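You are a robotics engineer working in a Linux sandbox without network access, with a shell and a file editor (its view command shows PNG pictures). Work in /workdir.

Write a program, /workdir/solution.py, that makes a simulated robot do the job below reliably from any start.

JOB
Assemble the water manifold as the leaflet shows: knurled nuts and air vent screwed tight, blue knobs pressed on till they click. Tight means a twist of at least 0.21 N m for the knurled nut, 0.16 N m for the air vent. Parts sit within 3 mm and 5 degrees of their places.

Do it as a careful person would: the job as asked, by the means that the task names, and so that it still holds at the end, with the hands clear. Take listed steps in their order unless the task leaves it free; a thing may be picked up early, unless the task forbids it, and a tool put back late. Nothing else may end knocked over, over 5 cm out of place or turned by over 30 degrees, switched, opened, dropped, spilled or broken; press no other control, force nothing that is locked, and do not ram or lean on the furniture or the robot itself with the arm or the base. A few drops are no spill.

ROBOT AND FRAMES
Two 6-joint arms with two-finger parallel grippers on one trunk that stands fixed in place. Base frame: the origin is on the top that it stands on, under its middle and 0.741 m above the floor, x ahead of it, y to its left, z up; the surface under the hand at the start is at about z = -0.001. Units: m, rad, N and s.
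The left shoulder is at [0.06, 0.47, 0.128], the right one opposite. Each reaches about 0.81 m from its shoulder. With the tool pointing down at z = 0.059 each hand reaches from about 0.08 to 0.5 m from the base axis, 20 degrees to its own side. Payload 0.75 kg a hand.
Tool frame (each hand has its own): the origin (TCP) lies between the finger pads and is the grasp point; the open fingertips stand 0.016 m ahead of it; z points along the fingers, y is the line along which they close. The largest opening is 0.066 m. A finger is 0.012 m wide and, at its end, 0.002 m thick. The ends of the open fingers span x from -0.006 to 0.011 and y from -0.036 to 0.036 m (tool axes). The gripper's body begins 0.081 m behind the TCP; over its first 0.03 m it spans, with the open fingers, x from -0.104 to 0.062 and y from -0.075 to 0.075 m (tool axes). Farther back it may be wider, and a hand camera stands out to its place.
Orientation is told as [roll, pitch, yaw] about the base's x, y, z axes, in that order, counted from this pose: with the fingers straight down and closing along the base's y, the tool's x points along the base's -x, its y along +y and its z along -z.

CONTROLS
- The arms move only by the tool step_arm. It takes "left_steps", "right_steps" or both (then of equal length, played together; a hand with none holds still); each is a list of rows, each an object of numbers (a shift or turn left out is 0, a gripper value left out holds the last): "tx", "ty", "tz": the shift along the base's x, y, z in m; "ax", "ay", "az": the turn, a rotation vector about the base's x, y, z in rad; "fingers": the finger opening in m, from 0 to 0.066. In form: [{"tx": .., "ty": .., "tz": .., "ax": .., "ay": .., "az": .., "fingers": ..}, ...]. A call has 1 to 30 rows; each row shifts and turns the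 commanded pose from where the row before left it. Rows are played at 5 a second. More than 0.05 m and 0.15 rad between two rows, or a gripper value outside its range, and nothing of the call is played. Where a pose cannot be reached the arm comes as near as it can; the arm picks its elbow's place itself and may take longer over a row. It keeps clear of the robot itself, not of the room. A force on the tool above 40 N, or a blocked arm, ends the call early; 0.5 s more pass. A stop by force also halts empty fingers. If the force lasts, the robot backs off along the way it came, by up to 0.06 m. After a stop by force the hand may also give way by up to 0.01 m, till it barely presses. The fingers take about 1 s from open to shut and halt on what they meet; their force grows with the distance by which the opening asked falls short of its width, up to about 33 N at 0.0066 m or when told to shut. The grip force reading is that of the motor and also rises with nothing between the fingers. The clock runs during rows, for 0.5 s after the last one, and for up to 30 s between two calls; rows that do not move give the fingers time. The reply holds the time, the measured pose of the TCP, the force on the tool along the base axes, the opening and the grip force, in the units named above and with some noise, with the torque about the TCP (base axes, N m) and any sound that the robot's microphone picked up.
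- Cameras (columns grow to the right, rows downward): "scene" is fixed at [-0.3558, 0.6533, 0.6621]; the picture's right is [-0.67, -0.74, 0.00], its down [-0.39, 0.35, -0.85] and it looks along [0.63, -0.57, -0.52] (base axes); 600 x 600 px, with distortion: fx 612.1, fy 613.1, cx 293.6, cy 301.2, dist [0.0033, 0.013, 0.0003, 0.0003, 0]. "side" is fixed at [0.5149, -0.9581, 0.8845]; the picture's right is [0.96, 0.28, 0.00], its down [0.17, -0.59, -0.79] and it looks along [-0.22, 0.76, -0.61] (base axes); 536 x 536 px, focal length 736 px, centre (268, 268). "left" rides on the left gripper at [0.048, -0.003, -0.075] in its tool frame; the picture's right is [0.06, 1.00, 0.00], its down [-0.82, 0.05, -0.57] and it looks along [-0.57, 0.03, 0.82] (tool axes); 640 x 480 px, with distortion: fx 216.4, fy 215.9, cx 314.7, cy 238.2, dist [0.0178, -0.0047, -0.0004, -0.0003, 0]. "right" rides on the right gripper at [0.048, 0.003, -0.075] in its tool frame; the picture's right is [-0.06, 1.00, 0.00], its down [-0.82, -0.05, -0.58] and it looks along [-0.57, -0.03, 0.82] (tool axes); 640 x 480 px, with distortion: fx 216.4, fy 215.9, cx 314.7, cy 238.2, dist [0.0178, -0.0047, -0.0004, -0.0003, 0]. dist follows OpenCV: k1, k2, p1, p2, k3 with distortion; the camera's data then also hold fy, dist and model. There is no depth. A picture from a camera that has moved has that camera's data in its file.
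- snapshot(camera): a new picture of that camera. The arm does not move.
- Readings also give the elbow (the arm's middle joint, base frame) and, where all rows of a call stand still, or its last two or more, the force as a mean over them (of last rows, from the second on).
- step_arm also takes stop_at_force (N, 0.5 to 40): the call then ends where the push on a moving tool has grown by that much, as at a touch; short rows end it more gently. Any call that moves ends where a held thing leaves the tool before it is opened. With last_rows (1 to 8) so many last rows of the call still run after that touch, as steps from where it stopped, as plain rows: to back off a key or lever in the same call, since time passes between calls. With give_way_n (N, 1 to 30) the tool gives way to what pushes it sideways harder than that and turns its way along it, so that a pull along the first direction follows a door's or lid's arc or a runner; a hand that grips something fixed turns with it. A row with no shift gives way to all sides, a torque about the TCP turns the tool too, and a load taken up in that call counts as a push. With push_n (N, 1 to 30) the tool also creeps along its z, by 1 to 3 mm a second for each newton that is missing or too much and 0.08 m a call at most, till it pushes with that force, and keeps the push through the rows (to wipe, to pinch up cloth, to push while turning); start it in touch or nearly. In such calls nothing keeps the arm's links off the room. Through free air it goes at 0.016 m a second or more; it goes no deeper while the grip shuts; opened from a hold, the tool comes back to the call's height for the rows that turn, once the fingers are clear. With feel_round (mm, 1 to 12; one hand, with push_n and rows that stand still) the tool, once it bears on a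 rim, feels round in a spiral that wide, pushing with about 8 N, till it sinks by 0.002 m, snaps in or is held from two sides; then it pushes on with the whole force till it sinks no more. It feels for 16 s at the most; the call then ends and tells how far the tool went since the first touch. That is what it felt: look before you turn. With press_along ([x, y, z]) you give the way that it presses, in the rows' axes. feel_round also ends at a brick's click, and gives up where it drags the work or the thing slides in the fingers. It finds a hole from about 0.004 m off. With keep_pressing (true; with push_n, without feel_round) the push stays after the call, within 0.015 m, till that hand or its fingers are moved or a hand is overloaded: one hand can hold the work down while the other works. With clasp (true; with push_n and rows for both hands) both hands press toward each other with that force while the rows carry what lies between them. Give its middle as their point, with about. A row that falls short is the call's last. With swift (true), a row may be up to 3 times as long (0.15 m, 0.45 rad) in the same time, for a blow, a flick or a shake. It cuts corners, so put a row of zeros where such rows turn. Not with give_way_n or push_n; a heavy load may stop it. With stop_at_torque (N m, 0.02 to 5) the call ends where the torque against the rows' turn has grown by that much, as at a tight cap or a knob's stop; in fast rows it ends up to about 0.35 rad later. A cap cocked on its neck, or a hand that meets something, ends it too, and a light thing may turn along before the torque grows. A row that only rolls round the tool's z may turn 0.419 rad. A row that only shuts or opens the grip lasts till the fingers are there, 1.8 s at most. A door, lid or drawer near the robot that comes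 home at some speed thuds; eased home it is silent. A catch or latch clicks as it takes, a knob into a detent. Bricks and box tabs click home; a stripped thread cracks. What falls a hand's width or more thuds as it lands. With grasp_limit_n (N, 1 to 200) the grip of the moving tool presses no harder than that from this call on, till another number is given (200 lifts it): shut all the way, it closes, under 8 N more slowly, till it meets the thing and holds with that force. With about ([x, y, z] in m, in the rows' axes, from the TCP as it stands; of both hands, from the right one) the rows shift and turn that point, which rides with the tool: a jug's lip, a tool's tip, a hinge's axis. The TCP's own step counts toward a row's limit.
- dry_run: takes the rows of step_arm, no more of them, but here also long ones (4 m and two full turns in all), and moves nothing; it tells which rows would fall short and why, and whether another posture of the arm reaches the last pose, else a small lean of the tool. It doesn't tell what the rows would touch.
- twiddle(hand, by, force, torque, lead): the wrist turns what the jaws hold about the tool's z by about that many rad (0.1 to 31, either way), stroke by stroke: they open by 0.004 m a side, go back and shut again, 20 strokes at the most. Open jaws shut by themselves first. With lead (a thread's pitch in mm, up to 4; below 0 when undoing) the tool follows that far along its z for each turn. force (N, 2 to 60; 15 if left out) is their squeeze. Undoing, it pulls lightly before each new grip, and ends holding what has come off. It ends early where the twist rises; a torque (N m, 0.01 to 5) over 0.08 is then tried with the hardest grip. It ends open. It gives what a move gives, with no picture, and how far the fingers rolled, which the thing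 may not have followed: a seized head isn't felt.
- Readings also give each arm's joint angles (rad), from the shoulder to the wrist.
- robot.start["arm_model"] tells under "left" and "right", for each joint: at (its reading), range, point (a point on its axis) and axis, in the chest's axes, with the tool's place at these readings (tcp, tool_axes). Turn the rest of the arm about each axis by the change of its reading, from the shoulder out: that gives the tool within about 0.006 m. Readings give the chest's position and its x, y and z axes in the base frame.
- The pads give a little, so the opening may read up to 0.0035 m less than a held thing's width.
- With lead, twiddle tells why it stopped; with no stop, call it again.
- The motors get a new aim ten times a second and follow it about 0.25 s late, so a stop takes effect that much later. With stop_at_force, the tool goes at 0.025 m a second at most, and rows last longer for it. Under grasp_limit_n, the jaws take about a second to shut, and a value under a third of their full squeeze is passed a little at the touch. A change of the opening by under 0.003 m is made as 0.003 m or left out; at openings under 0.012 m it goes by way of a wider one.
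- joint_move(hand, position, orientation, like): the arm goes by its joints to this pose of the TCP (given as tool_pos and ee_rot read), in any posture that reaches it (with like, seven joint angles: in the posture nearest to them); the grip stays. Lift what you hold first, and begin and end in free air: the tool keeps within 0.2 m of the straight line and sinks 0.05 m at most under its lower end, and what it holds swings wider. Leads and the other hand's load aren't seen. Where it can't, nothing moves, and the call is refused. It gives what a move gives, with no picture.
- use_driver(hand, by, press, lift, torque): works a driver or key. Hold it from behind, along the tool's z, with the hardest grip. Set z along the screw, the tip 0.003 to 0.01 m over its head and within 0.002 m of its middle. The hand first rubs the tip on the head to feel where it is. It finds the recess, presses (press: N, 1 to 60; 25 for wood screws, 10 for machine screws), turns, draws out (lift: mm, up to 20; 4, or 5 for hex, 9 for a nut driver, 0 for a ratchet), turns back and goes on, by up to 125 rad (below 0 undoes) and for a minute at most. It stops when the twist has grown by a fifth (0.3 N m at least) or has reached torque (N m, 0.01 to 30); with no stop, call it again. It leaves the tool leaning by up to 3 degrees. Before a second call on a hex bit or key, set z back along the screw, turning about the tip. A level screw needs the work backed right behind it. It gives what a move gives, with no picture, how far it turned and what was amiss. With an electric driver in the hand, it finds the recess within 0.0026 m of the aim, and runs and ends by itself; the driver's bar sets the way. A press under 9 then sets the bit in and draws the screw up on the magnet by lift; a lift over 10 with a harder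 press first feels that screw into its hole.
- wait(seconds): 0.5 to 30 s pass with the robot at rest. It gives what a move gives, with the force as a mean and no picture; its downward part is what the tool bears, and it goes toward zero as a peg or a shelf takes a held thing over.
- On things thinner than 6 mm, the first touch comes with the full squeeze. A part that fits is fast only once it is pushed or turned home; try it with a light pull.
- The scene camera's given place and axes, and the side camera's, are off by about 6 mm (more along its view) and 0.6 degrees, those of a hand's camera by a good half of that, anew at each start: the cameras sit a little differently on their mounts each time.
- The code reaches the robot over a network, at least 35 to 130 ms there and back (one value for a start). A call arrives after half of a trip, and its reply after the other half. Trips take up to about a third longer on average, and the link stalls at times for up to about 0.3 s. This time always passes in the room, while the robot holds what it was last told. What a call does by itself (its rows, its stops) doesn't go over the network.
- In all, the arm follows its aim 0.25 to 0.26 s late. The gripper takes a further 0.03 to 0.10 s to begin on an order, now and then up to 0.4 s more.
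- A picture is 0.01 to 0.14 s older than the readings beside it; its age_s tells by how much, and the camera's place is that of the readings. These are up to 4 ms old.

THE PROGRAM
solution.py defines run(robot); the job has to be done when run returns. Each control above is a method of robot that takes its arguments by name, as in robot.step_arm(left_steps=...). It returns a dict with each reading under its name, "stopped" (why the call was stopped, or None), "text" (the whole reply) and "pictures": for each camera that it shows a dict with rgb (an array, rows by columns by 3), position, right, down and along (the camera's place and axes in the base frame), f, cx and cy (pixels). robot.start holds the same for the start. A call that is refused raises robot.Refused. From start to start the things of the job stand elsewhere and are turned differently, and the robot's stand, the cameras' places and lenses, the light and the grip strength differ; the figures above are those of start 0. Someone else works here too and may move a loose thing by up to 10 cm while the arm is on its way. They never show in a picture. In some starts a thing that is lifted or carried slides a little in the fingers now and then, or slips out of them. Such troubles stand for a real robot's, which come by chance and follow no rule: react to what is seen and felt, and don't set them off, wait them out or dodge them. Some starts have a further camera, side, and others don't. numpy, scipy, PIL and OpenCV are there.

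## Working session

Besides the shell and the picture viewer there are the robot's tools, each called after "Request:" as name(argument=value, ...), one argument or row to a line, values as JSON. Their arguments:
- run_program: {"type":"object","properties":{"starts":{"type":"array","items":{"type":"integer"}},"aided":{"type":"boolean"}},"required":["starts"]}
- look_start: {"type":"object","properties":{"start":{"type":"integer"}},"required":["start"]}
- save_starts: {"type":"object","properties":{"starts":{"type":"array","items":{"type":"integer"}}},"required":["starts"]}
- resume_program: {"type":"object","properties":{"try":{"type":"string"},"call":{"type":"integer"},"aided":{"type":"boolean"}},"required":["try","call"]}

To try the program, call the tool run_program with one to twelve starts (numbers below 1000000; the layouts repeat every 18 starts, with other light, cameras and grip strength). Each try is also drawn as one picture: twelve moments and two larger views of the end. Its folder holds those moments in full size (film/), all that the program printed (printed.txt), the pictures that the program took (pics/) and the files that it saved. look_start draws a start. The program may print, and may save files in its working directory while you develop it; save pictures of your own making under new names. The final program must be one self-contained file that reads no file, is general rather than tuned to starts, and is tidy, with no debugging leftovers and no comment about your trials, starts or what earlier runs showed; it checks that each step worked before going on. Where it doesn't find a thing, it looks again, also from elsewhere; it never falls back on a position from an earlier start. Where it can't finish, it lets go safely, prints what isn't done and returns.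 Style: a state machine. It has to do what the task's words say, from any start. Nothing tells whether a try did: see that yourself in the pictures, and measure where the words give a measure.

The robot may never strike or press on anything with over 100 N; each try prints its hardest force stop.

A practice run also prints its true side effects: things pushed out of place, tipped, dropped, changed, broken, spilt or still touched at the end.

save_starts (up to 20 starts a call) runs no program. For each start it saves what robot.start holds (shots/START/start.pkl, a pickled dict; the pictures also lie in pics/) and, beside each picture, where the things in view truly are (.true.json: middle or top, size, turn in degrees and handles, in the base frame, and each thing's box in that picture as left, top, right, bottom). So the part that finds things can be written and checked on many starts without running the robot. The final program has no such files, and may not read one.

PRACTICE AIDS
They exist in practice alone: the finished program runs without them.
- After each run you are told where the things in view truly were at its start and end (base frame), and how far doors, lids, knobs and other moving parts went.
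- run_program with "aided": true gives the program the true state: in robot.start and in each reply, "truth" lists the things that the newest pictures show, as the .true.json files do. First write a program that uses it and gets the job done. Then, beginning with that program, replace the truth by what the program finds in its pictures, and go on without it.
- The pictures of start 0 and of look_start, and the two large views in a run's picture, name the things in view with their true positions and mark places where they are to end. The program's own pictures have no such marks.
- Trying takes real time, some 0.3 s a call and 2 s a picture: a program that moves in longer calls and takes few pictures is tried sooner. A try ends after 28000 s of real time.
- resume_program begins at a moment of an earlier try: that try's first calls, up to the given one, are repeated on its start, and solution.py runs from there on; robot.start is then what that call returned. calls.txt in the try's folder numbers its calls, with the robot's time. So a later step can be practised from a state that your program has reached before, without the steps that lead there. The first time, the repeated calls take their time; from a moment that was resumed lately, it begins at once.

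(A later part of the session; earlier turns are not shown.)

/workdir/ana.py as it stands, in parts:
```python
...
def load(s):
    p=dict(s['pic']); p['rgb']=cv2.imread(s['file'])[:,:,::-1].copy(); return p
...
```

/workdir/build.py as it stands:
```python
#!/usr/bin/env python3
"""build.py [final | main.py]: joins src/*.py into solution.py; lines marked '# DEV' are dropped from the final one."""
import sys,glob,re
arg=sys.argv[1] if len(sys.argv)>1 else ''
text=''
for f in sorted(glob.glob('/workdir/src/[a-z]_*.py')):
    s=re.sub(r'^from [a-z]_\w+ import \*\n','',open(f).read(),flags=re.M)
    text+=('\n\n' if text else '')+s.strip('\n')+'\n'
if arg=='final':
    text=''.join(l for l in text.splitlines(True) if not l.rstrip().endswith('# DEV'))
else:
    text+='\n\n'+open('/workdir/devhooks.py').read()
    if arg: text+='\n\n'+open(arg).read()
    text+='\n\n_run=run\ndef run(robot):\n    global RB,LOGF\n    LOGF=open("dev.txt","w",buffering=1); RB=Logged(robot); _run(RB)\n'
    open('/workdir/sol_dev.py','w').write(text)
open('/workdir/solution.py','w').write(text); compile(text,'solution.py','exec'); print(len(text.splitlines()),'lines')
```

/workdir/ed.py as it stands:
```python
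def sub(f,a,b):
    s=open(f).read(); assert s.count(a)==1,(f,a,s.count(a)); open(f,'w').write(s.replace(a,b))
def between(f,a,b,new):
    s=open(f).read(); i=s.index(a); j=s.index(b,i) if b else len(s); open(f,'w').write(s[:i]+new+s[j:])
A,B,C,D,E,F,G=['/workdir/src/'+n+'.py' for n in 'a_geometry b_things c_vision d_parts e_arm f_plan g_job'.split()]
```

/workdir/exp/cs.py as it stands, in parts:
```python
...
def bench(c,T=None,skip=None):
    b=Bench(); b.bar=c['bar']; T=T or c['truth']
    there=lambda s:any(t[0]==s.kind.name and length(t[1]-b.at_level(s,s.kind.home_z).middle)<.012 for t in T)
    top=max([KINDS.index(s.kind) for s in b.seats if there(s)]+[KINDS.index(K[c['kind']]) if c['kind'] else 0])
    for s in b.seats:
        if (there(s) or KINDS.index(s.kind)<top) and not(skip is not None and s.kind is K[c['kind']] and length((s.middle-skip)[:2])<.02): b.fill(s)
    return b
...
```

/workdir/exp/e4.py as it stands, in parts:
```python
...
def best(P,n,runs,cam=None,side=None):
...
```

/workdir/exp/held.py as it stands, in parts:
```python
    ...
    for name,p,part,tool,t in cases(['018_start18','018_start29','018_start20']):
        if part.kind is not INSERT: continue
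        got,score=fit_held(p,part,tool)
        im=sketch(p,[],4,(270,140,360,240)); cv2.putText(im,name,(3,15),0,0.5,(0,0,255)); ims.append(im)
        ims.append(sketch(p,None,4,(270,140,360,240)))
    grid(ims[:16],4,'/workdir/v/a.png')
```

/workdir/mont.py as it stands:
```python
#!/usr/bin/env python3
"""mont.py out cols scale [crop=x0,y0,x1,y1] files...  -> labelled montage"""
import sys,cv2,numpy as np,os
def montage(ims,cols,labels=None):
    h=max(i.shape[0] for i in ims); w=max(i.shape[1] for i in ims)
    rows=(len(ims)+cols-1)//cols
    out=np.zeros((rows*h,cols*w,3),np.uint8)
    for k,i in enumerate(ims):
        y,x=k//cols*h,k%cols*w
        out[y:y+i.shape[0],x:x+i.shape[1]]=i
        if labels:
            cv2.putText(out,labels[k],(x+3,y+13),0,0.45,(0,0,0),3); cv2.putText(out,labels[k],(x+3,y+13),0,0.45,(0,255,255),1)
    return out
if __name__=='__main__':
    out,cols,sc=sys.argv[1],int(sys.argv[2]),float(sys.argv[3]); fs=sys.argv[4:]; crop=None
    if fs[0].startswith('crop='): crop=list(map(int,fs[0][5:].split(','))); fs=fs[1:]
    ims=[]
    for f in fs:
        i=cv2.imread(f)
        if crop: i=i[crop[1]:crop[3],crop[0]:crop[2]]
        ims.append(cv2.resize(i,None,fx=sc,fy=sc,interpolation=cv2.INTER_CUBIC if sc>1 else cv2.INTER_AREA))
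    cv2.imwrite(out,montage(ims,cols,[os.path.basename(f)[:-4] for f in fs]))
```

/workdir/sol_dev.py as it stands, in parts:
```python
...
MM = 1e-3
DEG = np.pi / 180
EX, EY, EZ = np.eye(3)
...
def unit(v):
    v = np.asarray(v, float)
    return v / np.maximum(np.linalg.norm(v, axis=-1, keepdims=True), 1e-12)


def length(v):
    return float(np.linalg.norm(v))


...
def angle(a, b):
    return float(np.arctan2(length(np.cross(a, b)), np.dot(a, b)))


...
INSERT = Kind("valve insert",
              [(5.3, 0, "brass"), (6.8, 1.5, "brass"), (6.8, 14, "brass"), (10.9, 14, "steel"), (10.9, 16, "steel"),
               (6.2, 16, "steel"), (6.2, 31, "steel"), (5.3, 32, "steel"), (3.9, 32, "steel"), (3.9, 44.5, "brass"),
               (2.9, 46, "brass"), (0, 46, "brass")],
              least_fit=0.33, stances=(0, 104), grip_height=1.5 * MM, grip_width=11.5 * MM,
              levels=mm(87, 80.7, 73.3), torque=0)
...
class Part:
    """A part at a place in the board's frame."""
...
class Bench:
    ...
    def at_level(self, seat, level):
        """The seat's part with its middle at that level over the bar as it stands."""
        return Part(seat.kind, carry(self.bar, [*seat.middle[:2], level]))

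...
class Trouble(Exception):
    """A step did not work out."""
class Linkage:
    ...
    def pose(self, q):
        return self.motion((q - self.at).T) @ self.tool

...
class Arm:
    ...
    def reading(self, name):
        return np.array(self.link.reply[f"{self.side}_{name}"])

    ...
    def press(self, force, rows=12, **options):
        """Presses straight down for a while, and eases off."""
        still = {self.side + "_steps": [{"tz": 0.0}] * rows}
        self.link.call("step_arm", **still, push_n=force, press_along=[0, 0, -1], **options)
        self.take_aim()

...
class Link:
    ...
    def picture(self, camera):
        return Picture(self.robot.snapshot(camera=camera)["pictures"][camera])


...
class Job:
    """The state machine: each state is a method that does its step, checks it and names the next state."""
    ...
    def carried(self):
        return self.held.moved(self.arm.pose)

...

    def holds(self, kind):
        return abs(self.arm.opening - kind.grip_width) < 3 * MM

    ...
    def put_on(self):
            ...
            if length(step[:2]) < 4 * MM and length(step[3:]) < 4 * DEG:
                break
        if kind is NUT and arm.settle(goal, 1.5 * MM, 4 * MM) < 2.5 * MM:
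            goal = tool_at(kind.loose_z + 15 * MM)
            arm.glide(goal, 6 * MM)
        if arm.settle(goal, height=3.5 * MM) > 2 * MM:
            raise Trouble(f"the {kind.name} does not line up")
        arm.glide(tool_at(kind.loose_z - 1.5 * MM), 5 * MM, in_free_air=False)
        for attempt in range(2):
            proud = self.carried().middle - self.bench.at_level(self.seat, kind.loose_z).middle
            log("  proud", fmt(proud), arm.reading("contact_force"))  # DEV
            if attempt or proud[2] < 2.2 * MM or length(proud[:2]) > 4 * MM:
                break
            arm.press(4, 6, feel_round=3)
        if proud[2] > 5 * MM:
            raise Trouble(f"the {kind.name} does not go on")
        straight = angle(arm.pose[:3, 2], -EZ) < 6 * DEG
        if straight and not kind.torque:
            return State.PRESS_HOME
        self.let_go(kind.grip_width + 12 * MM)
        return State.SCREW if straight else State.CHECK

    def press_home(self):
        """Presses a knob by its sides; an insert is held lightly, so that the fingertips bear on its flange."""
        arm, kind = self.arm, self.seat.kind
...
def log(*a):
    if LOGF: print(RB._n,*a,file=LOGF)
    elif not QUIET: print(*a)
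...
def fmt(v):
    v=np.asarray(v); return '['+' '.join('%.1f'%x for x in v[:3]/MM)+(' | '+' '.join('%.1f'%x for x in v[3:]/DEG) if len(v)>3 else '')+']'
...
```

```bash
cd /workdir && python3 - <<'E'
from ed import *
between(G,'''        for attempt in range(2):
            proud''','''        if straight and not kind.torque:''','''        straight = angle(arm.pose[:3, 2], -EZ) < 6 * DEG
        aside, proud = self.off_seat()
        if aside < 4 * MM and (proud > 2.2 * MM or (kind is INSERT and not straight)):
            arm.press(4, 6, feel_round=3)
            aside, proud = self.off_seat()
        if aside > 6 * MM or proud > 3.3 * MM:
            raise Trouble(f"the {kind.name} does not go on")
''')
sub(G,'''    def holds(self, kind):''','''    def off_seat(self):
        """How far the held part is to the side of, and above, where it would sit loosely on its seat."""
        offset = self.carried().middle - self.bench.at_level(self.seat, self.seat.kind.loose_z).middle
        log("  proud", fmt(offset), self.arm.reading("contact_force"))  # DEV
        return length(offset[:2]), offset[2]

    def holds(self, kind):''')
E
grep -n -B3 -A6 "return best if score" src/*.py; grep -h "TROUBLE" runs/02[238]*/dev.txt runs/030*/dev.txt | cut -d' ' -f3- | cut -c1-70 | sort | uniq -c | sort -rn | head; grep -n -B9 "fingers missed" runs/028*/dev.txt runs/030*/dev.txt | grep -v "see \|route\|settle" | cut -c6-170 | head -50; cat moved.py
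```

```text
src/d_parts.py-219-            if other_score > score:
src/d_parts.py-220-                best, score = other, other_score
src/d_parts.py-221-    log("  heldfit %.2f" % score)  # DEV
src/d_parts.py:222:    return best if score > (0.3 if part.kind is INSERT else 0.4) else None
src/d_parts.py-223-
src/d_parts.py-224-
src/d_parts.py-225-def fit_seated(picture, home, others):
src/d_parts.py-226-    """The part as it sits on its port, where it can stand proud and lean; None if it is not there."""
src/d_parts.py-227-    pivot = 7 * MM - home.kind.height / 2
src/d_parts.py-228-    upright = [np.r_[0, 0, z, 0, 0, 0] for z in mm(0, 4, 8, 12, 17)]
     15 no air vent is in sight
      9 the right hand does not see the manifold
      9 the left arm cannot reach there
      4 the fingers missed the knurled nut
      2 the knurled nut is not seen clearly
      2 the air vent is not where it was
      1 the valve knob is not where it was
      1 the valve insert is not seen clearly 
      1 the right arm did not get through (stopped in row 7 (right hand): the 
      1 the left arm did not get through (stopped in row 7 (left hand): the he
#!/usr/bin/env python3
"""moved.py run : when did the bar, the board or a loose part truly move?"""
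import sys; from ana import *
for d in sys.argv[1:]:
  L=readlog('runs/'+d); last={}
  for n,name,kw,r in L:
    if name!='note' and r.get('truth') and (name in('snapshot','start')):
        for t in r['truth']:
            if t['name'] in('manifold bar','water manifold board'):
                c=np.array(t['centre'])*1e3; p=last.setdefault(t['name'],(n,c))
                if abs(c-p[1]).max()>1.5: print(d,p[0],'->',n,t['name'],(c-p[1]).round(),t['yaw']); last[t['name']]=(n,c)
                else: last[t['name']]=(n,p[1])
```

```bash
cd /workdir && python3 - <<'E'
from ed import *
sub(D,'''    return best if score > (0.3 if part.kind is INSERT else 0.4) else None
''','''    if part.kind is not INSERT:
        return best if score > 0.4 else None
    sight = unit(part.middle - picture.camera[:3, 3])  # so slim a part shows its distance only roughly
    halfway = best.middle - sight * np.dot(best.middle - part.middle, sight) / 2
    return Part(INSERT, halfway, best.axis) if score > 0.3 else None
''')
E
cat > exp/q3.py <<'E'
import sys,glob,json,os
for d in sys.argv[1:]:
    fs=sorted(glob.glob(f'runs/{d}/pics/*.json'),key=lambda f:int(os.path.basename(f).split('_')[0]))
    fs=[f for f in fs if not os.path.basename(f).startswith('000')]
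    P=[json.load(open(f))['position'] for f in fs]
    for i in range(10,len(fs)):
        if P[i][2]>.245 and P[i-1][2]<.245: print(d,[(os.path.basename(fs[j])[:-5],round(P[j][2],2)) for j in range(i-1,min(i+8,len(fs)))])
E
python3 exp/q3.py 032_start1032 032_start1037 032_start1040 032_start1041 029_start1002 032_start1038
```

```text
032_start1032 [('328_right', 0.13), ('347_right', 0.27), ('349_right', 0.29), ('351_right', 0.25), ('356_left', 0.27), ('358_left', 0.29), ('360_left', 0.25), ('365_right', 0.13), ('367_right', 0.15)]
032_start1037 [('327_right', 0.16), ('342_right', 0.28), ('344_right', 0.29), ('346_right', 0.25), ('351_left', 0.28), ('353_left', 0.29), ('355_left', 0.26), ('359_right', 0.16), ('369_right', 0.21)]
032_start1037 [('488_left', 0.16), ('502_left', 0.28), ('504_left', 0.29), ('506_left', 0.26), ('510_right', 0.28), ('512_right', 0.29), ('514_right', 0.25), ('518_left', 0.16), ('529_left', 0.21)]
032_start1040 [('347_right', 0.16), ('365_right', 0.28), ('367_right', 0.29), ('369_right', 0.26), ('373_left', 0.28), ('375_left', 0.29), ('377_left', 0.26), ('382_right', 0.16), ('392_right', 0.22)]
032_start1041 [('669_right', 0.16), ('682_right', 0.28), ('685_right', 0.3), ('687_right', 0.26), ('692_left', 0.28), ('694_left', 0.3), ('696_left', 0.26), ('700_right', 0.16), ('710_right', 0.21)]
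029_start1002 [('553_left', 0.16), ('570_left', 0.28), ('572_left', 0.29), ('574_left', 0.25), ('579_right', 0.28), ('581_right', 0.29), ('583_right', 0.26), ('586_right', 0.16), ('595_right', 0.21)]
032_start1038 [('225_left', 0.16), ('228_left', 0.28), ('230_left', 0.29), ('232_left', 0.25), ('237_right', 0.28), ('239_right', 0.29), ('241_right', 0.26), ('247_left', 0.16), ('256_left', 0.21)]
```

```bash
cd /workdir && r=runs/032_start; python3 mont.py v/a.jpg 4 0.75 crop=60,0,580,330 ${r}1032/pics/{328_right,347_right,351_right,365_right}.png ${r}1037/pics/{488_left,502_left,506_left,518_left}.png ${r}1040/pics/{347_right,365_right,369_right,382_right}.png ${r}1041/pics/{669_right,682_right,687_right,700_right}.png
```

```text
(no output)
```

View /workdir/v/a.jpg

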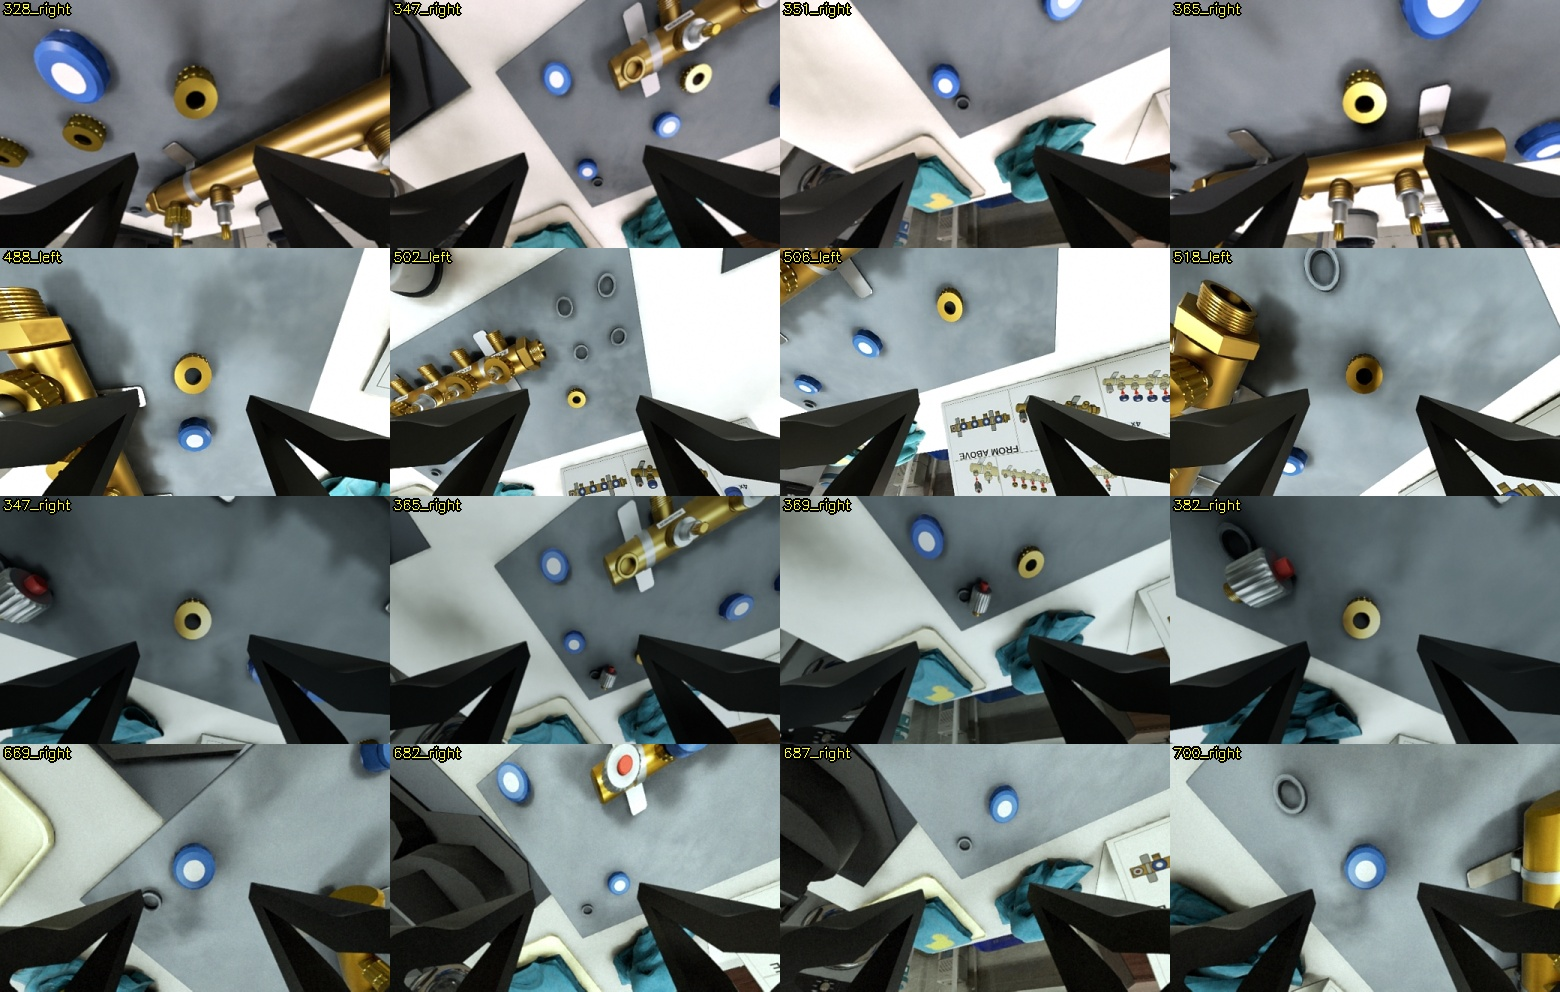

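```bash
cd /workdir && cat > exp/m11.py <<'E'
_choose, _hold, _recover = Job.choose, Job.check_hold, Job.recover
def _stop(self):
    if not any(p.kind is INSERT and p.tilt > 1 for p in self.bench.loose) and self.bench.fitted or len(self.bench.fitted) >= 4:
        print("inserts in:", len(self.bench.fitted), flush=True); _os._exit(3)
    return _choose(self)
Job.choose = _stop
Job.bias, Job.spoil = 0, True
def _biased(self, picture):
    pick = int(np.asarray(RB.start["pictures"]["left"]["rgb"], int).sum()) % 4
    tilted = self.move.seat and self.held.kind is INSERT and angle(-EZ, self.move.release[:3, 2]) > .5
    if not (self.spoil and tilted and pick < 2):
        return _hold(self, picture)
    self.held = Part(INSERT, self.held.middle - self.bias, self.held.axis)
    ok = _hold(self, picture)
    self.bias = (6.5, -6.5)[pick] * MM * np.array([-.48, 0, .88])
    log("  BIAS", fmt(self.bias))
    self.held = Part(INSERT, self.held.middle + self.bias, self.held.axis)
    return ok
Job.check_hold = _biased
_check = Job.check
def _r(self): self.spoil = False; return _recover(self)
def _c(self): self.bias = 0; return _check(self)
Job.recover, Job.check = _r, _c
E
python3 build.py exp/m11.py; python3 -c "
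for s in [1039,2011,2001,2004,2008,2009,2010,2012,2013,2000,2029,2022]: print(s,s%18,end='; ')"
```

```text
2012 lines
1039 13; 2011 13; 2001 3; 2004 6; 2008 10; 2009 11; 2010 12; 2012 14; 2013 15; 2000 2; 2029 13; 2022 6; 
```

Request:
run_program(
  starts=[1039,2011,2001,2004,2008,2009,2010,2012,2013,2000],
  aided=true,
)

```text
start 1039: the program did not end by itself; ended at 159 s after 67 calls; force stops 0; side effects: none; picture: runs/037_start1039/film.png
truly, at the start (base frame, m): valve insert middle [0.112, 0.233, 0.002], turned 136.0 degrees; valve insert middle [0.245, 0.181, 0.024], turned -37.0 degrees; valve insert middle [0.223, 0.224, 0.024], turned 83.0 degrees; valve insert middle [0.357, 0.005, 0.024], turned 52.0 degrees; knurled nut middle [0.34, 0.227, 0.009], turned -163.0 degrees; valve knob middle [0.173, -0.201, 0.011], turned 136.0 degrees; knurled nut middle [0.366, -0.084, 0.009], turned -143.0 degrees; valve knob middle [0.319, -0.25, 0.011], turned -90.0 degrees; knurled nut middle [0.42, 0.241, 0.009], turned -90.0 degrees; valve knob middle [0.344, 0.12, 0.011], turned 47.0 degrees; knurled nut middle [0.419, 0.039, 0.009], turned 128.0 degrees; valve knob middle [0.424, -0.111, 0.011], turned -176.0 degrees; air vent middle [0.435, -0.255, 0.016], turned -53.0 degrees; manifold bar middle [0.247, -0.007, 0.033], turned -90.0 degrees; water manifold board middle [0.317, -0.005, 0.001], turned -90.0 degrees; water manifold leaflet middle [0.588, 0.196, 0.126], turned -89.0 degrees
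truly, at the end (base frame, m): valve insert middle [0.247, 0.094, 0.074], turned -171.0 degrees; valve insert middle [0.246, 0.181, 0.024], turned -37.0 degrees; valve insert middle [0.223, 0.224, 0.024], turned 83.0 degrees; valve insert middle [0.357, 0.005, 0.024], turned 52.0 degrees; knurled nut middle [0.34, 0.227, 0.009], turned -163.0 degrees; valve knob middle [0.173, -0.201, 0.011], turned 136.0 degrees; knurled nut middle [0.367, -0.084, 0.009], turned -143.0 degrees; valve knob middle [0.319, -0.25, 0.011], turned -90.0 degrees; knurled nut middle [0.42, 0.24, 0.009], turned -90.0 degrees; valve knob middle [0.344, 0.12, 0.011], turned 47.0 degrees; knurled nut middle [0.42, 0.038, 0.009], turned 128.0 degrees; valve knob middle [0.424, -0.112, 0.011], turned -176.0 degrees; air vent middle [0.434, -0.258, 0.016], turned -116.0 degrees; manifold bar middle [0.247, -0.007, 0.033], turned -90.0 degrees; water manifold board middle [0.317, -0.005, 0.001], turned -90.0 degrees; water manifold leaflet middle [0.588, 0.196, 0.126], turned -89.0 degrees
inserts in: 1

start 2011: the program did not end by itself; ended at 153 s after 66 calls; force stops 0; side effects: none; picture: runs/037_start2011/film.png
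truly, at the start (base frame, m): valve insert middle [0.112, 0.233, 0.001], turned 136.0 degrees; valve insert middle [0.245, 0.181, 0.023], turned -37.0 degrees; valve insert middle [0.223, 0.224, 0.023], turned 83.0 degrees; valve insert middle [0.357, 0.005, 0.023], turned 52.0 degrees; knurled nut middle [0.34, 0.227, 0.008], turned -163.0 degrees; valve knob middle [0.173, -0.201, 0.01], turned 136.0 degrees; knurled nut middle [0.366, -0.084, 0.008], turned -143.0 degrees; valve knob middle [0.319, -0.25, 0.01], turned -90.0 degrees; knurled nut middle [0.42, 0.241, 0.008], turned -90.0 degrees; valve knob middle [0.344, 0.12, 0.01], turned 47.0 degrees; knurled nut middle [0.419, 0.039, 0.008], turned 128.0 degrees; valve knob middle [0.424, -0.111, 0.01], turned -176.0 degrees; air vent middle [0.435, -0.255, 0.015], turned -53.0 degrees; manifold bar middle [0.247, -0.007, 0.032], turned -90.0 degrees; water manifold board middle [0.317, -0.005, 0.0], turned -90.0 degrees; water manifold leaflet middle [0.588, 0.196, 0.125], turned -89.0 degrees
truly, at the end (base frame, m): valve insert middle [0.246, 0.094, 0.073], turned -169.0 degrees; valve insert middle [0.245, 0.181, 0.023], turned -37.0 degrees; valve insert middle [0.223, 0.224, 0.023], turned 83.0 degrees; valve insert middle [0.357, 0.005, 0.023], turned 52.0 degrees; knurled nut middle [0.34, 0.227, 0.008], turned -163.0 degrees; valve knob middle [0.173, -0.201, 0.01], turned 136.0 degrees; knurled nut middle [0.366, -0.084, 0.008], turned -143.0 degrees; valve knob middle [0.319, -0.25, 0.01], turned -90.0 degrees; knurled nut middle [0.42, 0.241, 0.008], turned -90.0 degrees; valve knob middle [0.344, 0.12, 0.01], turned 47.0 degrees; knurled nut middle [0.42, 0.039, 0.008], turned 128.0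 degrees; valve knob middle [0.424, -0.111, 0.01], turned -176.0 degrees; air vent middle [0.434, -0.258, 0.015], turned -116.0 degrees; manifold bar middle [0.247, -0.007, 0.032], turned -90.0 degrees; water manifold board middle [0.317, -0.005, 0.0], turned -90.0 degrees; water manifold leaflet middle [0.588, 0.196, 0.125], turned -89.0 degrees
inserts in: 1

start 2001: the program did not end by itself; ended at 151 s after 63 calls; force stops 0; side effects: none; picture: runs/037_start2001/film.png
truly, at the start (base frame, m): valve insert middle [0.123, 0.147, 0.03], turned 141.0 degrees; valve insert middle [0.178, 0.172, 0.03], turned -102.0 degrees; valve insert middle [0.078, 0.248, 0.008], turned -104.0 degrees; valve insert middle [0.365, 0.103, 0.03], turned -92.0 degrees; knurled nut middle [0.32, 0.191, 0.015], turned -102.0 degrees; valve knob middle [0.21, -0.301, 0.017], turned -64.0 degrees; knurled nut middle [0.254, -0.111, 0.015], turned 128.0 degrees; valve knob middle [0.031, -0.261, 0.015], turned 76.0 degrees; knurled nut middle [0.439, 0.18, 0.014], turned -125.0 degrees; valve knob middle [0.255, -0.042, 0.017], turned -9.0 degrees; knurled nut middle [0.359, 0.007, 0.015], turned -160.0 degrees; valve knob middle [0.353, -0.102, 0.017], turned 117.0 degrees; air vent middle [0.31, -0.293, 0.022], turned 169.0 degrees; water manifold leaflet middle [0.577, 0.072, 0.132], turned -104.0 degrees; teal t-shirt middle [0.48, -0.271, 0.031], its own corners (two of the hem, then the upper outer ends) [[0.559, -0.283, 0.001], [0.487, -0.276, 0.001], [0.453, -0.164, 0.0], [0.518, -0.357, 0.0]], the middle of its top edge [0.403, -0.231, 0.004], 20% lying open; water manifold board middle [0.235, -0.041, 0.007], turned -102.0 degrees
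truly, at the end (base frame, m): valve insert middle [0.123, 0.147, 0.03], turned 141.0 degrees; valve insert middle [0.178, 0.172, 0.03], turned -102.0 degrees; valve insert middle [0.188, 0.07, 0.08], turned 80.0 degrees; valve insert middle [0.365, 0.103, 0.03], turned -92.0 degrees; knurled nut middle [0.32, 0.191, 0.015], turned -102.0 degrees; valve knob middle [0.21, -0.301, 0.017], turned -64.0 degrees; knurled nut middle [0.254, -0.111, 0.015], turned 128.0 degrees; valve knob middle [0.031, -0.261, 0.015], turned 76.0 degrees; knurled nut middle [0.439, 0.18, 0.014], turned -125.0 degrees; valve knob middle [0.255, -0.042, 0.017], turned -9.0 degrees; knurled nut middle [0.359, 0.007, 0.015], turned -160.0 degrees; valve knob middle [0.353, -0.102, 0.017], turned 117.0 degrees; air vent middle [0.308, -0.292, 0.022], turned 164.0 degrees; manifold bar middle [0.167, -0.028, 0.039], turned -102.0 degrees; water manifold board middle [0.235, -0.041, 0.007], turned -102.0 degrees; folded teal t-shirt middle [0.386, -0.541, 0.034], turned 79.0 degrees
inserts in: 1

start 2004: the program did not end by itself; ended at 143 s after 65 calls; force stops 0; side effects: none; picture: runs/037_start2004/film.png
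truly, at the start (base frame, m): valve insert middle [0.236, 0.239, 0.027], turned -33.0 degrees; valve insert middle [0.098, 0.225, 0.005], turned -88.0 degrees; valve insert middle [0.239, 0.162, 0.027], turned -10.0 degrees; valve insert middle [0.446, 0.077, 0.027], turned 62.0 degrees; knurled nut middle [0.319, 0.223, 0.012], turned 60.0 degrees; valve knob middle [0.215, -0.241, 0.014], turned -120.0 degrees; knurled nut middle [0.35, 0.094, 0.012], turned 167.0 degrees; valve knob middle [0.363, -0.267, 0.014], turned 148.0 degrees; knurled nut middle [0.46, 0.224, 0.009], turned -70.0 degrees; valve knob middle [0.345, -0.12, 0.014], turned -112.0 degrees; knurled nut middle [0.392, 0.188, 0.012], turned -98.0 degrees; valve knob middle [0.378, 0.042, 0.014], turned -178.0 degrees; air vent middle [0.071, -0.157, 0.011], turned 2.0 degrees; manifold bar middle [0.239, -0.024, 0.036], turned -88.0 degrees; water manifold board middle [0.309, -0.021, 0.004], turned -88.0 degrees; water manifold leaflet middle [0.62, 0.223, 0.129], turned -88.0 degrees
truly, at the end (base frame, m): valve insert middle [0.236, 0.239, 0.027], turned -33.0 degrees; valve insert middle [0.235, 0.076, 0.077], turned 96.0 degrees; valve insert middle [0.239, 0.162, 0.027], turned -10.0 degrees; valve insert middle [0.446, 0.076, 0.027], turned 62.0 degrees; knurled nut middle [0.319, 0.223, 0.012], turned 60.0 degrees; valve knob middle [0.215, -0.241, 0.014], turned -120.0 degrees; knurled nut middle [0.35, 0.094, 0.012], turned 167.0 degrees; valve knob middle [0.363, -0.267, 0.014], turned 148.0 degrees; knurled nut middle [0.46, 0.224, 0.009], turned -70.0 degrees; valve knob middle [0.345, -0.12, 0.014], turned -112.0 degrees; knurled nut middle [0.392, 0.188, 0.012], turned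 -98.0 degrees; valve knob middle [0.378, 0.042, 0.014], turned -178.0 degrees; air vent middle [0.071, -0.157, 0.011], turned 2.0 degrees; manifold bar middle [0.239, -0.024, 0.036], turned -88.0 degrees; water manifold board middle [0.309, -0.021, 0.004], turned -88.0 degrees; folded teal t-shirt middle [0.576, -0.469, 0.031], turned 93.0 degrees
inserts in: 1

start 2008: the program did not end by itself; ended at 295 s after 138 calls; force stops 1, the hardest at 44 N; side effects: none; picture: runs/037_start2008/film.png
truly, at the start (base frame, m): valve insert middle [0.081, 0.2, 0.003], turned -38.0 degrees; valve insert middle [0.148, 0.262, 0.024], turned 96.0 degrees; valve insert middle [0.24, 0.329, 0.024], turned -87.0 degrees; valve insert middle [0.313, 0.094, 0.024], turned -109.0 degrees; knurled nut middle [0.303, 0.31, 0.01], turned -123.0 degrees; valve knob middle [0.141, -0.052, 0.009], turned -173.0 degrees; knurled nut middle [0.447, -0.05, 0.01], turned -89.0 degrees; valve knob middle [0.231, -0.124, 0.011], turned -43.0 degrees; knurled nut middle [0.385, 0.326, 0.01], turned -87.0 degrees; valve knob middle [0.445, -0.107, 0.011], turned -17.0 degrees; knurled nut middle [0.301, 0.216, 0.01], turned -140.0 degrees; valve knob middle [0.339, -0.008, 0.011], turned 36.0 degrees; air vent middle [0.163, -0.182, 0.017], turned -124.0 degrees; manifold bar middle [0.222, 0.072, 0.034], turned -87.0 degrees; water manifold board middle [0.292, 0.076, 0.002], turned -87.0 degrees; water manifold leaflet middle [0.57, 0.334, 0.126], turned -80.0 degrees
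truly, at the end (base frame, m): valve insert middle [0.241, 0.169, 0.011], turned 88.0 degrees; valve insert middle [0.218, 0.172, 0.075], turned 162.0 degrees; valve insert middle [0.24, 0.329, 0.024], turned -87.0 degrees; valve insert middle [0.221, 0.112, 0.075], turned -50.0 degrees; knurled nut middle [0.303, 0.31, 0.01], turned -123.0 degrees; valve knob middle [0.141, -0.052, 0.009], turned -173.0 degrees; knurled nut middle [0.447, -0.05, 0.01], turned -89.0 degrees; valve knob middle [0.231, -0.124, 0.011], turned -43.0 degrees; knurled nut middle [0.385, 0.326, 0.01], turned -87.0 degrees; valve knob middle [0.445, -0.108, 0.011], turned -17.0 degrees; knurled nut middle [0.304, 0.218, 0.01], turned -136.0 degrees; valve knob middle [0.339, -0.008, 0.011], turned 36.0 degrees; air vent middle [0.16, -0.183, 0.016], turned -179.0 degrees; manifold bar middle [0.223, 0.072, 0.034], turned -87.0 degrees; water manifold board middle [0.292, 0.076, 0.002], turned -87.0 degrees; teal t-shirt middle [0.588, -0.084, 0.025], its own corners (two of the hem, then the upper outer ends) [[0.666, -0.075, -0.005], [0.595, -0.087, -0.005], [0.534, 0.012, -0.005], [0.646, -0.158, -0.005]], the middle of its top edge [0.503, -0.065, -0.001], 20% lying open
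check: the valve insert is not on its port
choose: no valve insert is in reach
inserts in: 2

start 2009: the program did not end by itself; ended at 224 s after 89 calls; force stops 0; side effects: none; picture: runs/037_start2009/film.png
truly, at the start (base frame, m): valve insert middle [0.141, 0.209, 0.025], turned -132.0 degrees; valve insert middle [0.014, 0.178, 0.003], turned -40.0 degrees; valve insert middle [0.07, 0.048, 0.017], turned 91.0 degrees; valve insert middle [0.379, 0.084, 0.025], turned 123.0 degrees; knurled nut middle [0.266, 0.207, 0.01], turned 12.0 degrees; valve knob middle [0.121, -0.286, 0.012], turned -44.0 degrees; knurled nut middle [0.39, -0.095, 0.009], turned -106.0 degrees; valve knob middle [0.239, -0.264, 0.012], turned -26.0 degrees; knurled nut middle [0.385, 0.22, 0.008], turned 20.0 degrees; valve knob middle [0.283, -0.199, 0.012], turned 136.0 degrees; knurled nut middle [0.324, -0.048, 0.01], turned -14.0 degrees; valve knob middle [0.259, -0.013, 0.012], turned -115.0 degrees; air vent middle [0.432, -0.237, 0.009], turned -166.0 degrees; teal t-shirt middle [0.526, -0.198, 0.026], its own corners (two of the hem, then the upper outer ends) [[0.605, -0.191, -0.005], [0.533, -0.201, -0.005], [0.474, -0.1, -0.005], [0.582, -0.273, -0.005]], the middle of its top edge [0.44, -0.176, -0.001], 20% lying open; manifold bar middle [0.164, -0.033, 0.034], turned -89.0 degrees; folded teal t-shirt middle [0.496, -0.482, 0.029], turned 92.0 degrees
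truly, at the end (base frame, m): valve insert middle [0.141, 0.209, 0.025], turned -132.0 degrees; valve insert middle [0.162, 0.067, 0.075], turned -14.0 degrees; valve insert middle [0.26, -0.094, 0.025], turned 121.0 degrees; valve insert middle [0.379, 0.084, 0.025], turned 123.0 degrees; knurled nut middle [0.266, 0.207, 0.01], turned 12.0 degrees; valve knob middle [0.121, -0.286, 0.012], turned -43.0 degrees; knurled nut middle [0.39, -0.095, 0.009], turned -106.0 degrees; valve knob middle [0.239, -0.264, 0.012], turned -26.0 degrees; knurled nut middle [0.385, 0.22, 0.008], turned 19.0 degrees; valve knob middle [0.283, -0.199, 0.012], turned 136.0 degrees; knurled nut middle [0.324, -0.048, 0.01], turned -14.0 degrees; valve knob middle [0.259, -0.013, 0.012], turned -115.0 degrees; air vent middle [0.432, -0.237, 0.009], turned -166.0 degrees; manifold bar middle [0.164, -0.033, 0.034], turned -89.0 degrees; water manifold board middle [0.234, -0.03, 0.002], turned -89.0 degrees; folded teal t-shirt middle [0.496, -0.482, 0.029], turned 92.0 degrees
inserts in: 1

start 2010: the program did not end by itself; ended at 185 s after 82 calls; force stops 0; side effects: none; picture: runs/037_start2010/film.png
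truly, at the start (base frame, m): valve insert middle [0.044, 0.15, 0.03], turned 153.0 degrees; valve insert middle [-0.034, 0.244, 0.008], turned -83.0 degrees; valve insert middle [0.121, 0.306, 0.03], turned -78.0 degrees; valve insert middle [0.24, 0.084, 0.03], turned -166.0 degrees; knurled nut middle [0.215, 0.304, 0.015], turned 54.0 degrees; valve knob middle [0.194, -0.136, 0.017], turned -95.0 degrees; knurled nut middle [0.28, 0.174, 0.015], turned 14.0 degrees; valve knob middle [0.086, -0.127, 0.013], turned 37.0 degrees; knurled nut middle [0.265, 0.326, 0.015], turned -78.0 degrees; valve knob middle [0.275, -0.056, 0.017], turned 158.0 degrees; knurled nut middle [0.253, 0.026, 0.015], turned 88.0 degrees; valve knob middle [0.309, 0.075, 0.017], turned 86.0 degrees; air vent middle [0.347, -0.157, 0.034], turned -78.0 degrees; manifold bar middle [0.145, 0.05, 0.039], turned -78.0 degrees; water manifold board middle [0.213, 0.065, 0.007], turned -78.0 degrees; water manifold leaflet middle [0.467, 0.305, 0.132], turned -78.0 degrees
truly, at the end (base frame, m): valve insert middle [0.124, 0.148, 0.08], turned -143.0 degrees; valve insert middle [-0.081, 0.229, 0.008], turned -73.0 degrees; valve insert middle [0.121, 0.306, 0.03], turned -78.0 degrees; valve insert middle [0.24, 0.084, 0.03], turned -166.0 degrees; knurled nut middle [0.215, 0.304, 0.015], turned 54.0 degrees; valve knob middle [0.194, -0.136, 0.017], turned -95.0 degrees; knurled nut middle [0.28, 0.174, 0.015], turned 14.0 degrees; valve knob middle [0.086, -0.127, 0.013], turned 37.0 degrees; knurled nut middle [0.265, 0.326, 0.015], turned -78.0 degrees; valve knob middle [0.275, -0.056, 0.017], turned 158.0 degrees; knurled nut middle [0.253, 0.026, 0.015], turned 88.0 degrees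; valve knob middle [0.309, 0.075, 0.017], turned 86.0 degrees; air vent middle [0.347, -0.157, 0.034], turned -78.0 degrees; manifold bar middle [0.145, 0.05, 0.039], turned -78.0 degrees; water manifold board middle [0.213, 0.065, 0.007], turned -78.0 degrees; water manifold leaflet middle [0.467, 0.305, 0.132], turned -78.0 degrees
pick: the left arm did not get through (stopped in row 7 (left hand): the held thing left the tool; the commanded pose is now the measured one)
inserts in: 1

start 2012: the program did not end by itself; ended at 155 s after 62 calls; force stops 0; side effects: none; picture: runs/037_start2012/film.png
truly, at the start (base frame, m): valve insert middle [0.106, 0.237, 0.028], turned -80.0 degrees; valve insert middle [0.048, 0.175, 0.006], turned -67.0 degrees; valve insert middle [0.203, 0.244, 0.028], turned 162.0 degrees; valve insert middle [0.314, 0.234, 0.028], turned 87.0 degrees; knurled nut middle [0.281, 0.27, 0.013], turned -78.0 degrees; valve knob middle [0.234, -0.208, 0.015], turned -84.0 degrees; knurled nut middle [0.37, -0.055, 0.013], turned 73.0 degrees; valve knob middle [0.347, -0.217, 0.015], turned -78.0 degrees; knurled nut middle [0.37, 0.301, 0.013], turned 87.0 degrees; valve knob middle [0.364, 0.04, 0.015], turned 97.0 degrees; knurled nut middle [0.353, 0.184, 0.013], turned 175.0 degrees; valve knob middle [0.345, 0.111, 0.015], turned -25.0 degrees; air vent middle [0.437, -0.176, 0.02], turned -79.0 degrees; manifold bar middle [0.229, 0.008, 0.037], turned -78.0 degrees; water manifold board middle [0.297, 0.023, 0.005], turned -78.0 degrees; water manifold leaflet middle [0.536, 0.3, 0.13], turned -71.0 degrees
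truly, at the end (base frame, m): valve insert middle [0.106, 0.237, 0.028], turned -80.0 degrees; valve insert middle [0.208, 0.106, 0.079], turned 52.0 degrees; valve insert middle [0.203, 0.244, 0.028], turned 162.0 degrees; valve insert middle [0.314, 0.234, 0.028], turned 87.0 degrees; knurled nut middle [0.281, 0.27, 0.013], turned -78.0 degrees; valve knob middle [0.234, -0.208, 0.015], turned -84.0 degrees; knurled nut middle [0.37, -0.055, 0.013], turned 73.0 degrees; valve knob middle [0.347, -0.217, 0.015], turned -78.0 degrees; knurled nut middle [0.37, 0.301, 0.013], turned 87.0 degrees; valve knob middle [0.364, 0.04, 0.015], turned 97.0 degrees; knurled nut middle [0.353, 0.184, 0.013], turned 175.0 degrees; valve knob middle [0.345, 0.11, 0.015], turned -25.0 degrees; air vent middle [0.437, -0.176, 0.02], turned -119.0 degrees; manifold bar middle [0.229, 0.008, 0.037], turned -78.0 degrees; water manifold board middle [0.297, 0.023, 0.005], turned -78.0 degrees; water manifold leaflet middle [0.536, 0.3, 0.13], turned -71.0 degrees
inserts in: 1

start 2013: the program did not end by itself; ended at 308 s after 122 calls; force stops 0; side effects: none; picture: runs/037_start2013/film.png
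truly, at the start (base frame, m): valve insert middle [0.036, 0.072, 0.005], turned 78.0 degrees; valve insert middle [0.112, 0.161, 0.027], turned -140.0 degrees; valve insert middle [0.223, 0.165, 0.027], turned -103.0 degrees; valve insert middle [0.302, 0.062, 0.027], turned 36.0 degrees; knurled nut middle [0.294, 0.139, 0.012], turned -103.0 degrees; valve knob middle [0.031, -0.301, 0.014], turned 175.0 degrees; knurled nut middle [0.313, -0.014, 0.012], turned 24.0 degrees; valve knob middle [0.178, -0.341, 0.014], turned -74.0 degrees; knurled nut middle [0.362, 0.123, 0.012], turned -103.0 degrees; valve knob middle [0.309, -0.344, 0.012], turned -147.0 degrees; knurled nut middle [0.408, 0.076, 0.009], turned -177.0 degrees; valve knob middle [0.267, -0.173, 0.014], turned -142.0 degrees; air vent middle [0.235, -0.35, 0.031], turned -103.0 degrees; teal t-shirt middle [0.448, -0.326, 0.028], its own corners (two of the hem, then the upper outer ends) [[0.526, -0.339, -0.002], [0.454, -0.331, -0.002], [0.421, -0.219, -0.003], [0.484, -0.413, -0.003]], the middle of its top edge [0.371, -0.285, 0.001], 20% lying open; folded teal t-shirt middle [0.349, -0.594, 0.031], turned 78.0 degrees; folded teal t-shirt middle [0.349, -0.589, 0.01], turned 76.0 degrees
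truly, at the end (base frame, m): valve insert middle [0.16, 0.019, 0.077], turned -168.0 degrees; valve insert middle [0.112, 0.161, 0.027], turned -140.0 degrees; valve insert middle [0.223, 0.165, 0.027], turned -103.0 degrees; valve insert middle [0.302, 0.062, 0.027], turned 36.0 degrees; knurled nut middle [0.294, 0.138, 0.012], turned -103.0 degrees; valve knob middle [0.031, -0.302, 0.014], turned 175.0 degrees; knurled nut middle [0.313, -0.014, 0.012], turned 24.0 degrees; valve knob middle [0.178, -0.342, 0.014], turned -74.0 degrees; knurled nut middle [0.362, 0.123, 0.012], turned -103.0 degrees; valve knob middle [0.31, -0.344, 0.012], turned -146.0 degrees; knurled nut middle [0.408, 0.076, 0.009], turned -176.0 degrees; valve knob middle [0.267, -0.173, 0.014], turned -142.0 degrees; air vent middle [0.235, -0.351, 0.031], turned -103.0 degrees; manifold bar middle [0.138, -0.079, 0.036], turned -103.0 degrees; water manifold board middle [0.206, -0.093, 0.004], turned -103.0 degrees; folded teal t-shirt middle [0.349, -0.594, 0.031], turned 78.0 degrees
put_on: the bar is not where it was
put_on: the bar is not where it was
put_on: the bar is not where it was
inserts in: 1

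start 2000: the program did not end by itself; ended at 278 s after 121 calls; force stops 0; side effects: none; picture: runs/037_start2000/film.png
truly, at the start (base frame, m): valve insert middle [0.079, 0.154, 0.015], turned 12.0 degrees; valve insert middle [0.163, 0.217, 0.023], turned -41.0 degrees; valve insert middle [0.075, -0.058, 0.001], turned 96.0 degrees; valve insert middle [0.345, 0.059, 0.023], turned 168.0 degrees; knurled nut middle [0.258, 0.271, 0.008], turned -79.0 degrees; valve knob middle [0.202, -0.215, 0.009], turned 128.0 degrees; knurled nut middle [0.398, 0.176, 0.007], turned 24.0 degrees; valve knob middle [0.356, -0.214, 0.009], turned -177.0 degrees; knurled nut middle [0.335, 0.268, 0.008], turned 92.0 degrees; valve knob middle [0.419, 0.09, 0.007], turned -44.0 degrees; knurled nut middle [0.339, -0.01, 0.008], turned 151.0 degrees; valve knob middle [0.273, 0.117, 0.009], turned -122.0 degrees; air vent middle [0.403, -0.199, 0.026], turned -79.0 degrees; water manifold leaflet middle [0.55, 0.276, 0.125], turned -79.0 degrees; manifold bar middle [0.203, 0.009, 0.032], turned -79.0 degrees; water manifold board middle [0.271, 0.024, 0.0], turned -79.0 degrees
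truly, at the end (base frame, m): valve insert middle [0.079, 0.154, 0.015], turned 12.0 degrees; valve insert middle [0.183, 0.108, 0.073], turned 24.0 degrees; valve insert middle [0.223, -0.065, 0.081], turned -28.0 degrees; valve insert middle [0.345, 0.059, 0.023], turned 168.0 degrees; knurled nut middle [0.258, 0.271, 0.008], turned -79.0 degrees; valve knob middle [0.202, -0.215, 0.009], turned 128.0 degrees; knurled nut middle [0.399, 0.176, 0.007], turned 24.0 degrees; valve knob middle [0.356, -0.214, 0.009], turned -177.0 degrees; knurled nut middle [0.335, 0.268, 0.008], turned 92.0 degrees; valve knob middle [0.419, 0.09, 0.007], turned -44.0 degrees; knurled nut middle [0.34, -0.01, 0.008], turned 151.0 degrees; valve knob middle [0.273, 0.117, 0.009], turned -122.0 degrees; air vent middle [0.403, -0.199, 0.026], turned -79.0 degrees; manifold bar middle [0.203, 0.009, 0.032], turned -79.0 degrees; water manifold board middle [0.272, 0.024, 0.0], turned -79.0 degrees; water manifold leaflet middle [0.55, 0.276, 0.125], turned -79.0 degrees
check: the valve insert is not on its port
inserts in: 1
```

```bash
cd /workdir && for d in runs/037*; do echo $d; grep -E "  held |BIAS|proud|TROUBLE|  CHECK|instead" $d/dev.txt | sed -E 's/\] \[[^]]*\]$/]/; s/held [0-9.]+ \[[^]]*\] change \[[^]]*\] [-0-9.]+/held/; s/valve insert//; s/like [0-9.]+//; s/ +/ /g' | cut -c1-80 | tr '\n' ';' | cut -c1-900; echo; done
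```

```text
runs/037_start1039
38 held err[1.5 0.8 0.9] t5/0;38 BIAS [3.1 -0.0 -5.7];40 held err[1.1 0.3 -0.6] t4/5;40 BIAS [3.1 -0.0 -5.7];42 held err[1.9 1.0 -0.8] t3/0;42 BIAS [3.1 -0.0 -5.7];44 proud [1.9 -0.2 3.5];46 proud [0.7 -0.7 0.6];52 CHECK 0.66 up 6.2 6 err[0.4 0.8 1.2] t6/7;67 CHECK 0.67 up 2.2 1 err[0.2 0.2 3.1] t1/0;

runs/037_start2000
37 held err[-0.1 -0.7 1.8] t103/104;58 held err[-2.8 -0.1 0.6] t1/1;58 BIAS [3.1 -0.0 -5.7];60 held err[-2.8 -0.4 0.3] t1/1;60 BIAS [3.1 -0.0 -5.7];66 proud [0.1 1.0 4.7];68 proud [-0.6 1.6 -1.2];74 CHECK 0.47 like -0.00 up 11.1 3 err[-6.5 -1.1 3.5] t3/16;76 CHECK 0.40 like -0.02 up 12.0 3 err[-6.0 -1.9 4.5] t3/16;76 TROUBLE the is not on its port ;105 held err[-0.3 0.0 -0.2] t1/1;109 proud [0.2 -0.3 2.3];111 proud [0.7 -0.9 -1.1];121 CHECK 0.71 up -0.0 1 err[0.2 -0.6 0.6] t1/0;

runs/037_start2001
39 held err[-0.9 0.4 0.8] t1/1;43 proud [0.2 -0.3 2.8];45 proud [1.8 0.6 -1.4];51 CHECK 0.72 up 7.8 3 err[-1.3 0.8 0.9] t3/3;63 CHECK 0.73 up 0.6 0 err[-1.3 1.4 0.6] t0/1;

runs/037_start2004
39 held err[0.9 -0.4 -0.3] t3/3;39 BIAS [-3.1 0.0 5.7];41 held err[1.0 -0.0 -0.3] t1/0;41 BIAS [-3.1 0.0 5.7];43 proud [0.1 -1.4 0.2];45 proud [4.9 -1.0 -5.2];51 CHECK 0.71 up 8.1 0 err[0.1 0.4 -0.3] t0/0;65 CHECK 0.68 up 1.6 1 err[0.8 0.1 2.2] t1/0;

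runs/037_start2008
41 held err[-1.5 0.4 0.6] t2/1;41 BIAS [-3.1 0.0 5.7];43 held err[-0.4 0.1 -0.4] t1/0;43 BIAS [-3.1 0.0 5.7];45 proud [-0.1 -0.9 0.9];47 proud [-0.6 -3.0 -0.2];53 CHECK 0.56 like -0.34 up -2.8 2 (no truth);55 CHECK 0.43 like -0.62 up -0.8 4 (no truth);55 TROUBLE the is not on its port ;86 held err[-0.5 -0.7 -0.5] t2/1;89 proud [1.4 -0.4 0.2];99 CHECK 0.66 up -0.3 1 err[-1.2 -0.0 0.0] t1/1;110 held err[0.4 -0.4 -1.4] t1/1;114 proud [1.1 -0.4 0.6];122 CHECK 0.76 up 1.3 1 err[-1.0 0.6 1.2] t1/1;122 TROUBLE no is in reach ;

runs/037_start2009
42 held err[-0.4 0.0 0.1] t0/0;64 held err[0.6 1.4 0.3] t2/2;64 BIAS [-3.1 0.0 5.7];66 held err[0.3 1.6 0.1] t3/2;66 BIAS [-3.1 0.0 5.7];69 proud [-1.1 -2.4 3.4];71 proud [-0.5 -1.4 -1.8];77 CHECK 0.80 up 7.2 7 err[1.4 1.0 -1.6] t7/6;89 CHECK 0.70 up 0.5 1 err[0.4 1.9 0.5] t1/1;

runs/037_start2010
39 TROUBLE the left arm did not get through (stopped in row 7 (left hand): the h;72 held err[-0.9 0.4 -0.5] t2/2;74 proud [0.4 -0.5 2.0];82 CHECK 0.65 up 2.1 1 err[-0.7 -0.2 2.5] t1/0;

runs/037_start2011
38 held err[1.0 1.4 -0.0] t5/4;40 held err[1.2 1.0 -0.0] t1/2;45 proud [0.1 -0.6 2.4];47 proud [1.1 0.0 -1.7];53 CHECK 0.72 up 8.0 3 err[0.9 0.4 1.6] t3/3;66 CHECK 0.69 up 1.7 1 err[1.2 1.0 2.3] t1/1;

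runs/037_start2012
38 held err[-1.0 0.2 0.5] t2/1;42 proud [-0.4 -0.3 3.1];44 proud [1.0 -0.6 -1.9];50 CHECK 0.70 up 6.3 1 err[-0.0 -0.0 0.7] t1/2;62 CHECK 0.67 up 0.9 1 err[-1.1 0.3 -0.0] t1/1;

runs/037_start2013
50 TROUBLE the bar is not where it was ;59 TROUBLE the bar is not where it was ;68 TROUBLE the bar is not where it was ;70 instead l insert [-200.2 123.3 0.9] t103 -> ASIDE [-205.0 150.0 0.9] cost 18.;74 held err[2.6 2.0 -0.6] t99/100;95 held err[1.4 0.5 -0.6] t2/1;97 proud [-0.0 -0.6 3.4];99 proud [-0.4 0.7 -2.2];106 CHECK 0.74 up 5.0 3 err[1.1 0.3 -0.7] t3/3;122 CHECK 0.67 up 1.7 1 err[-0.2 1.1 2.0] t1/0;
```

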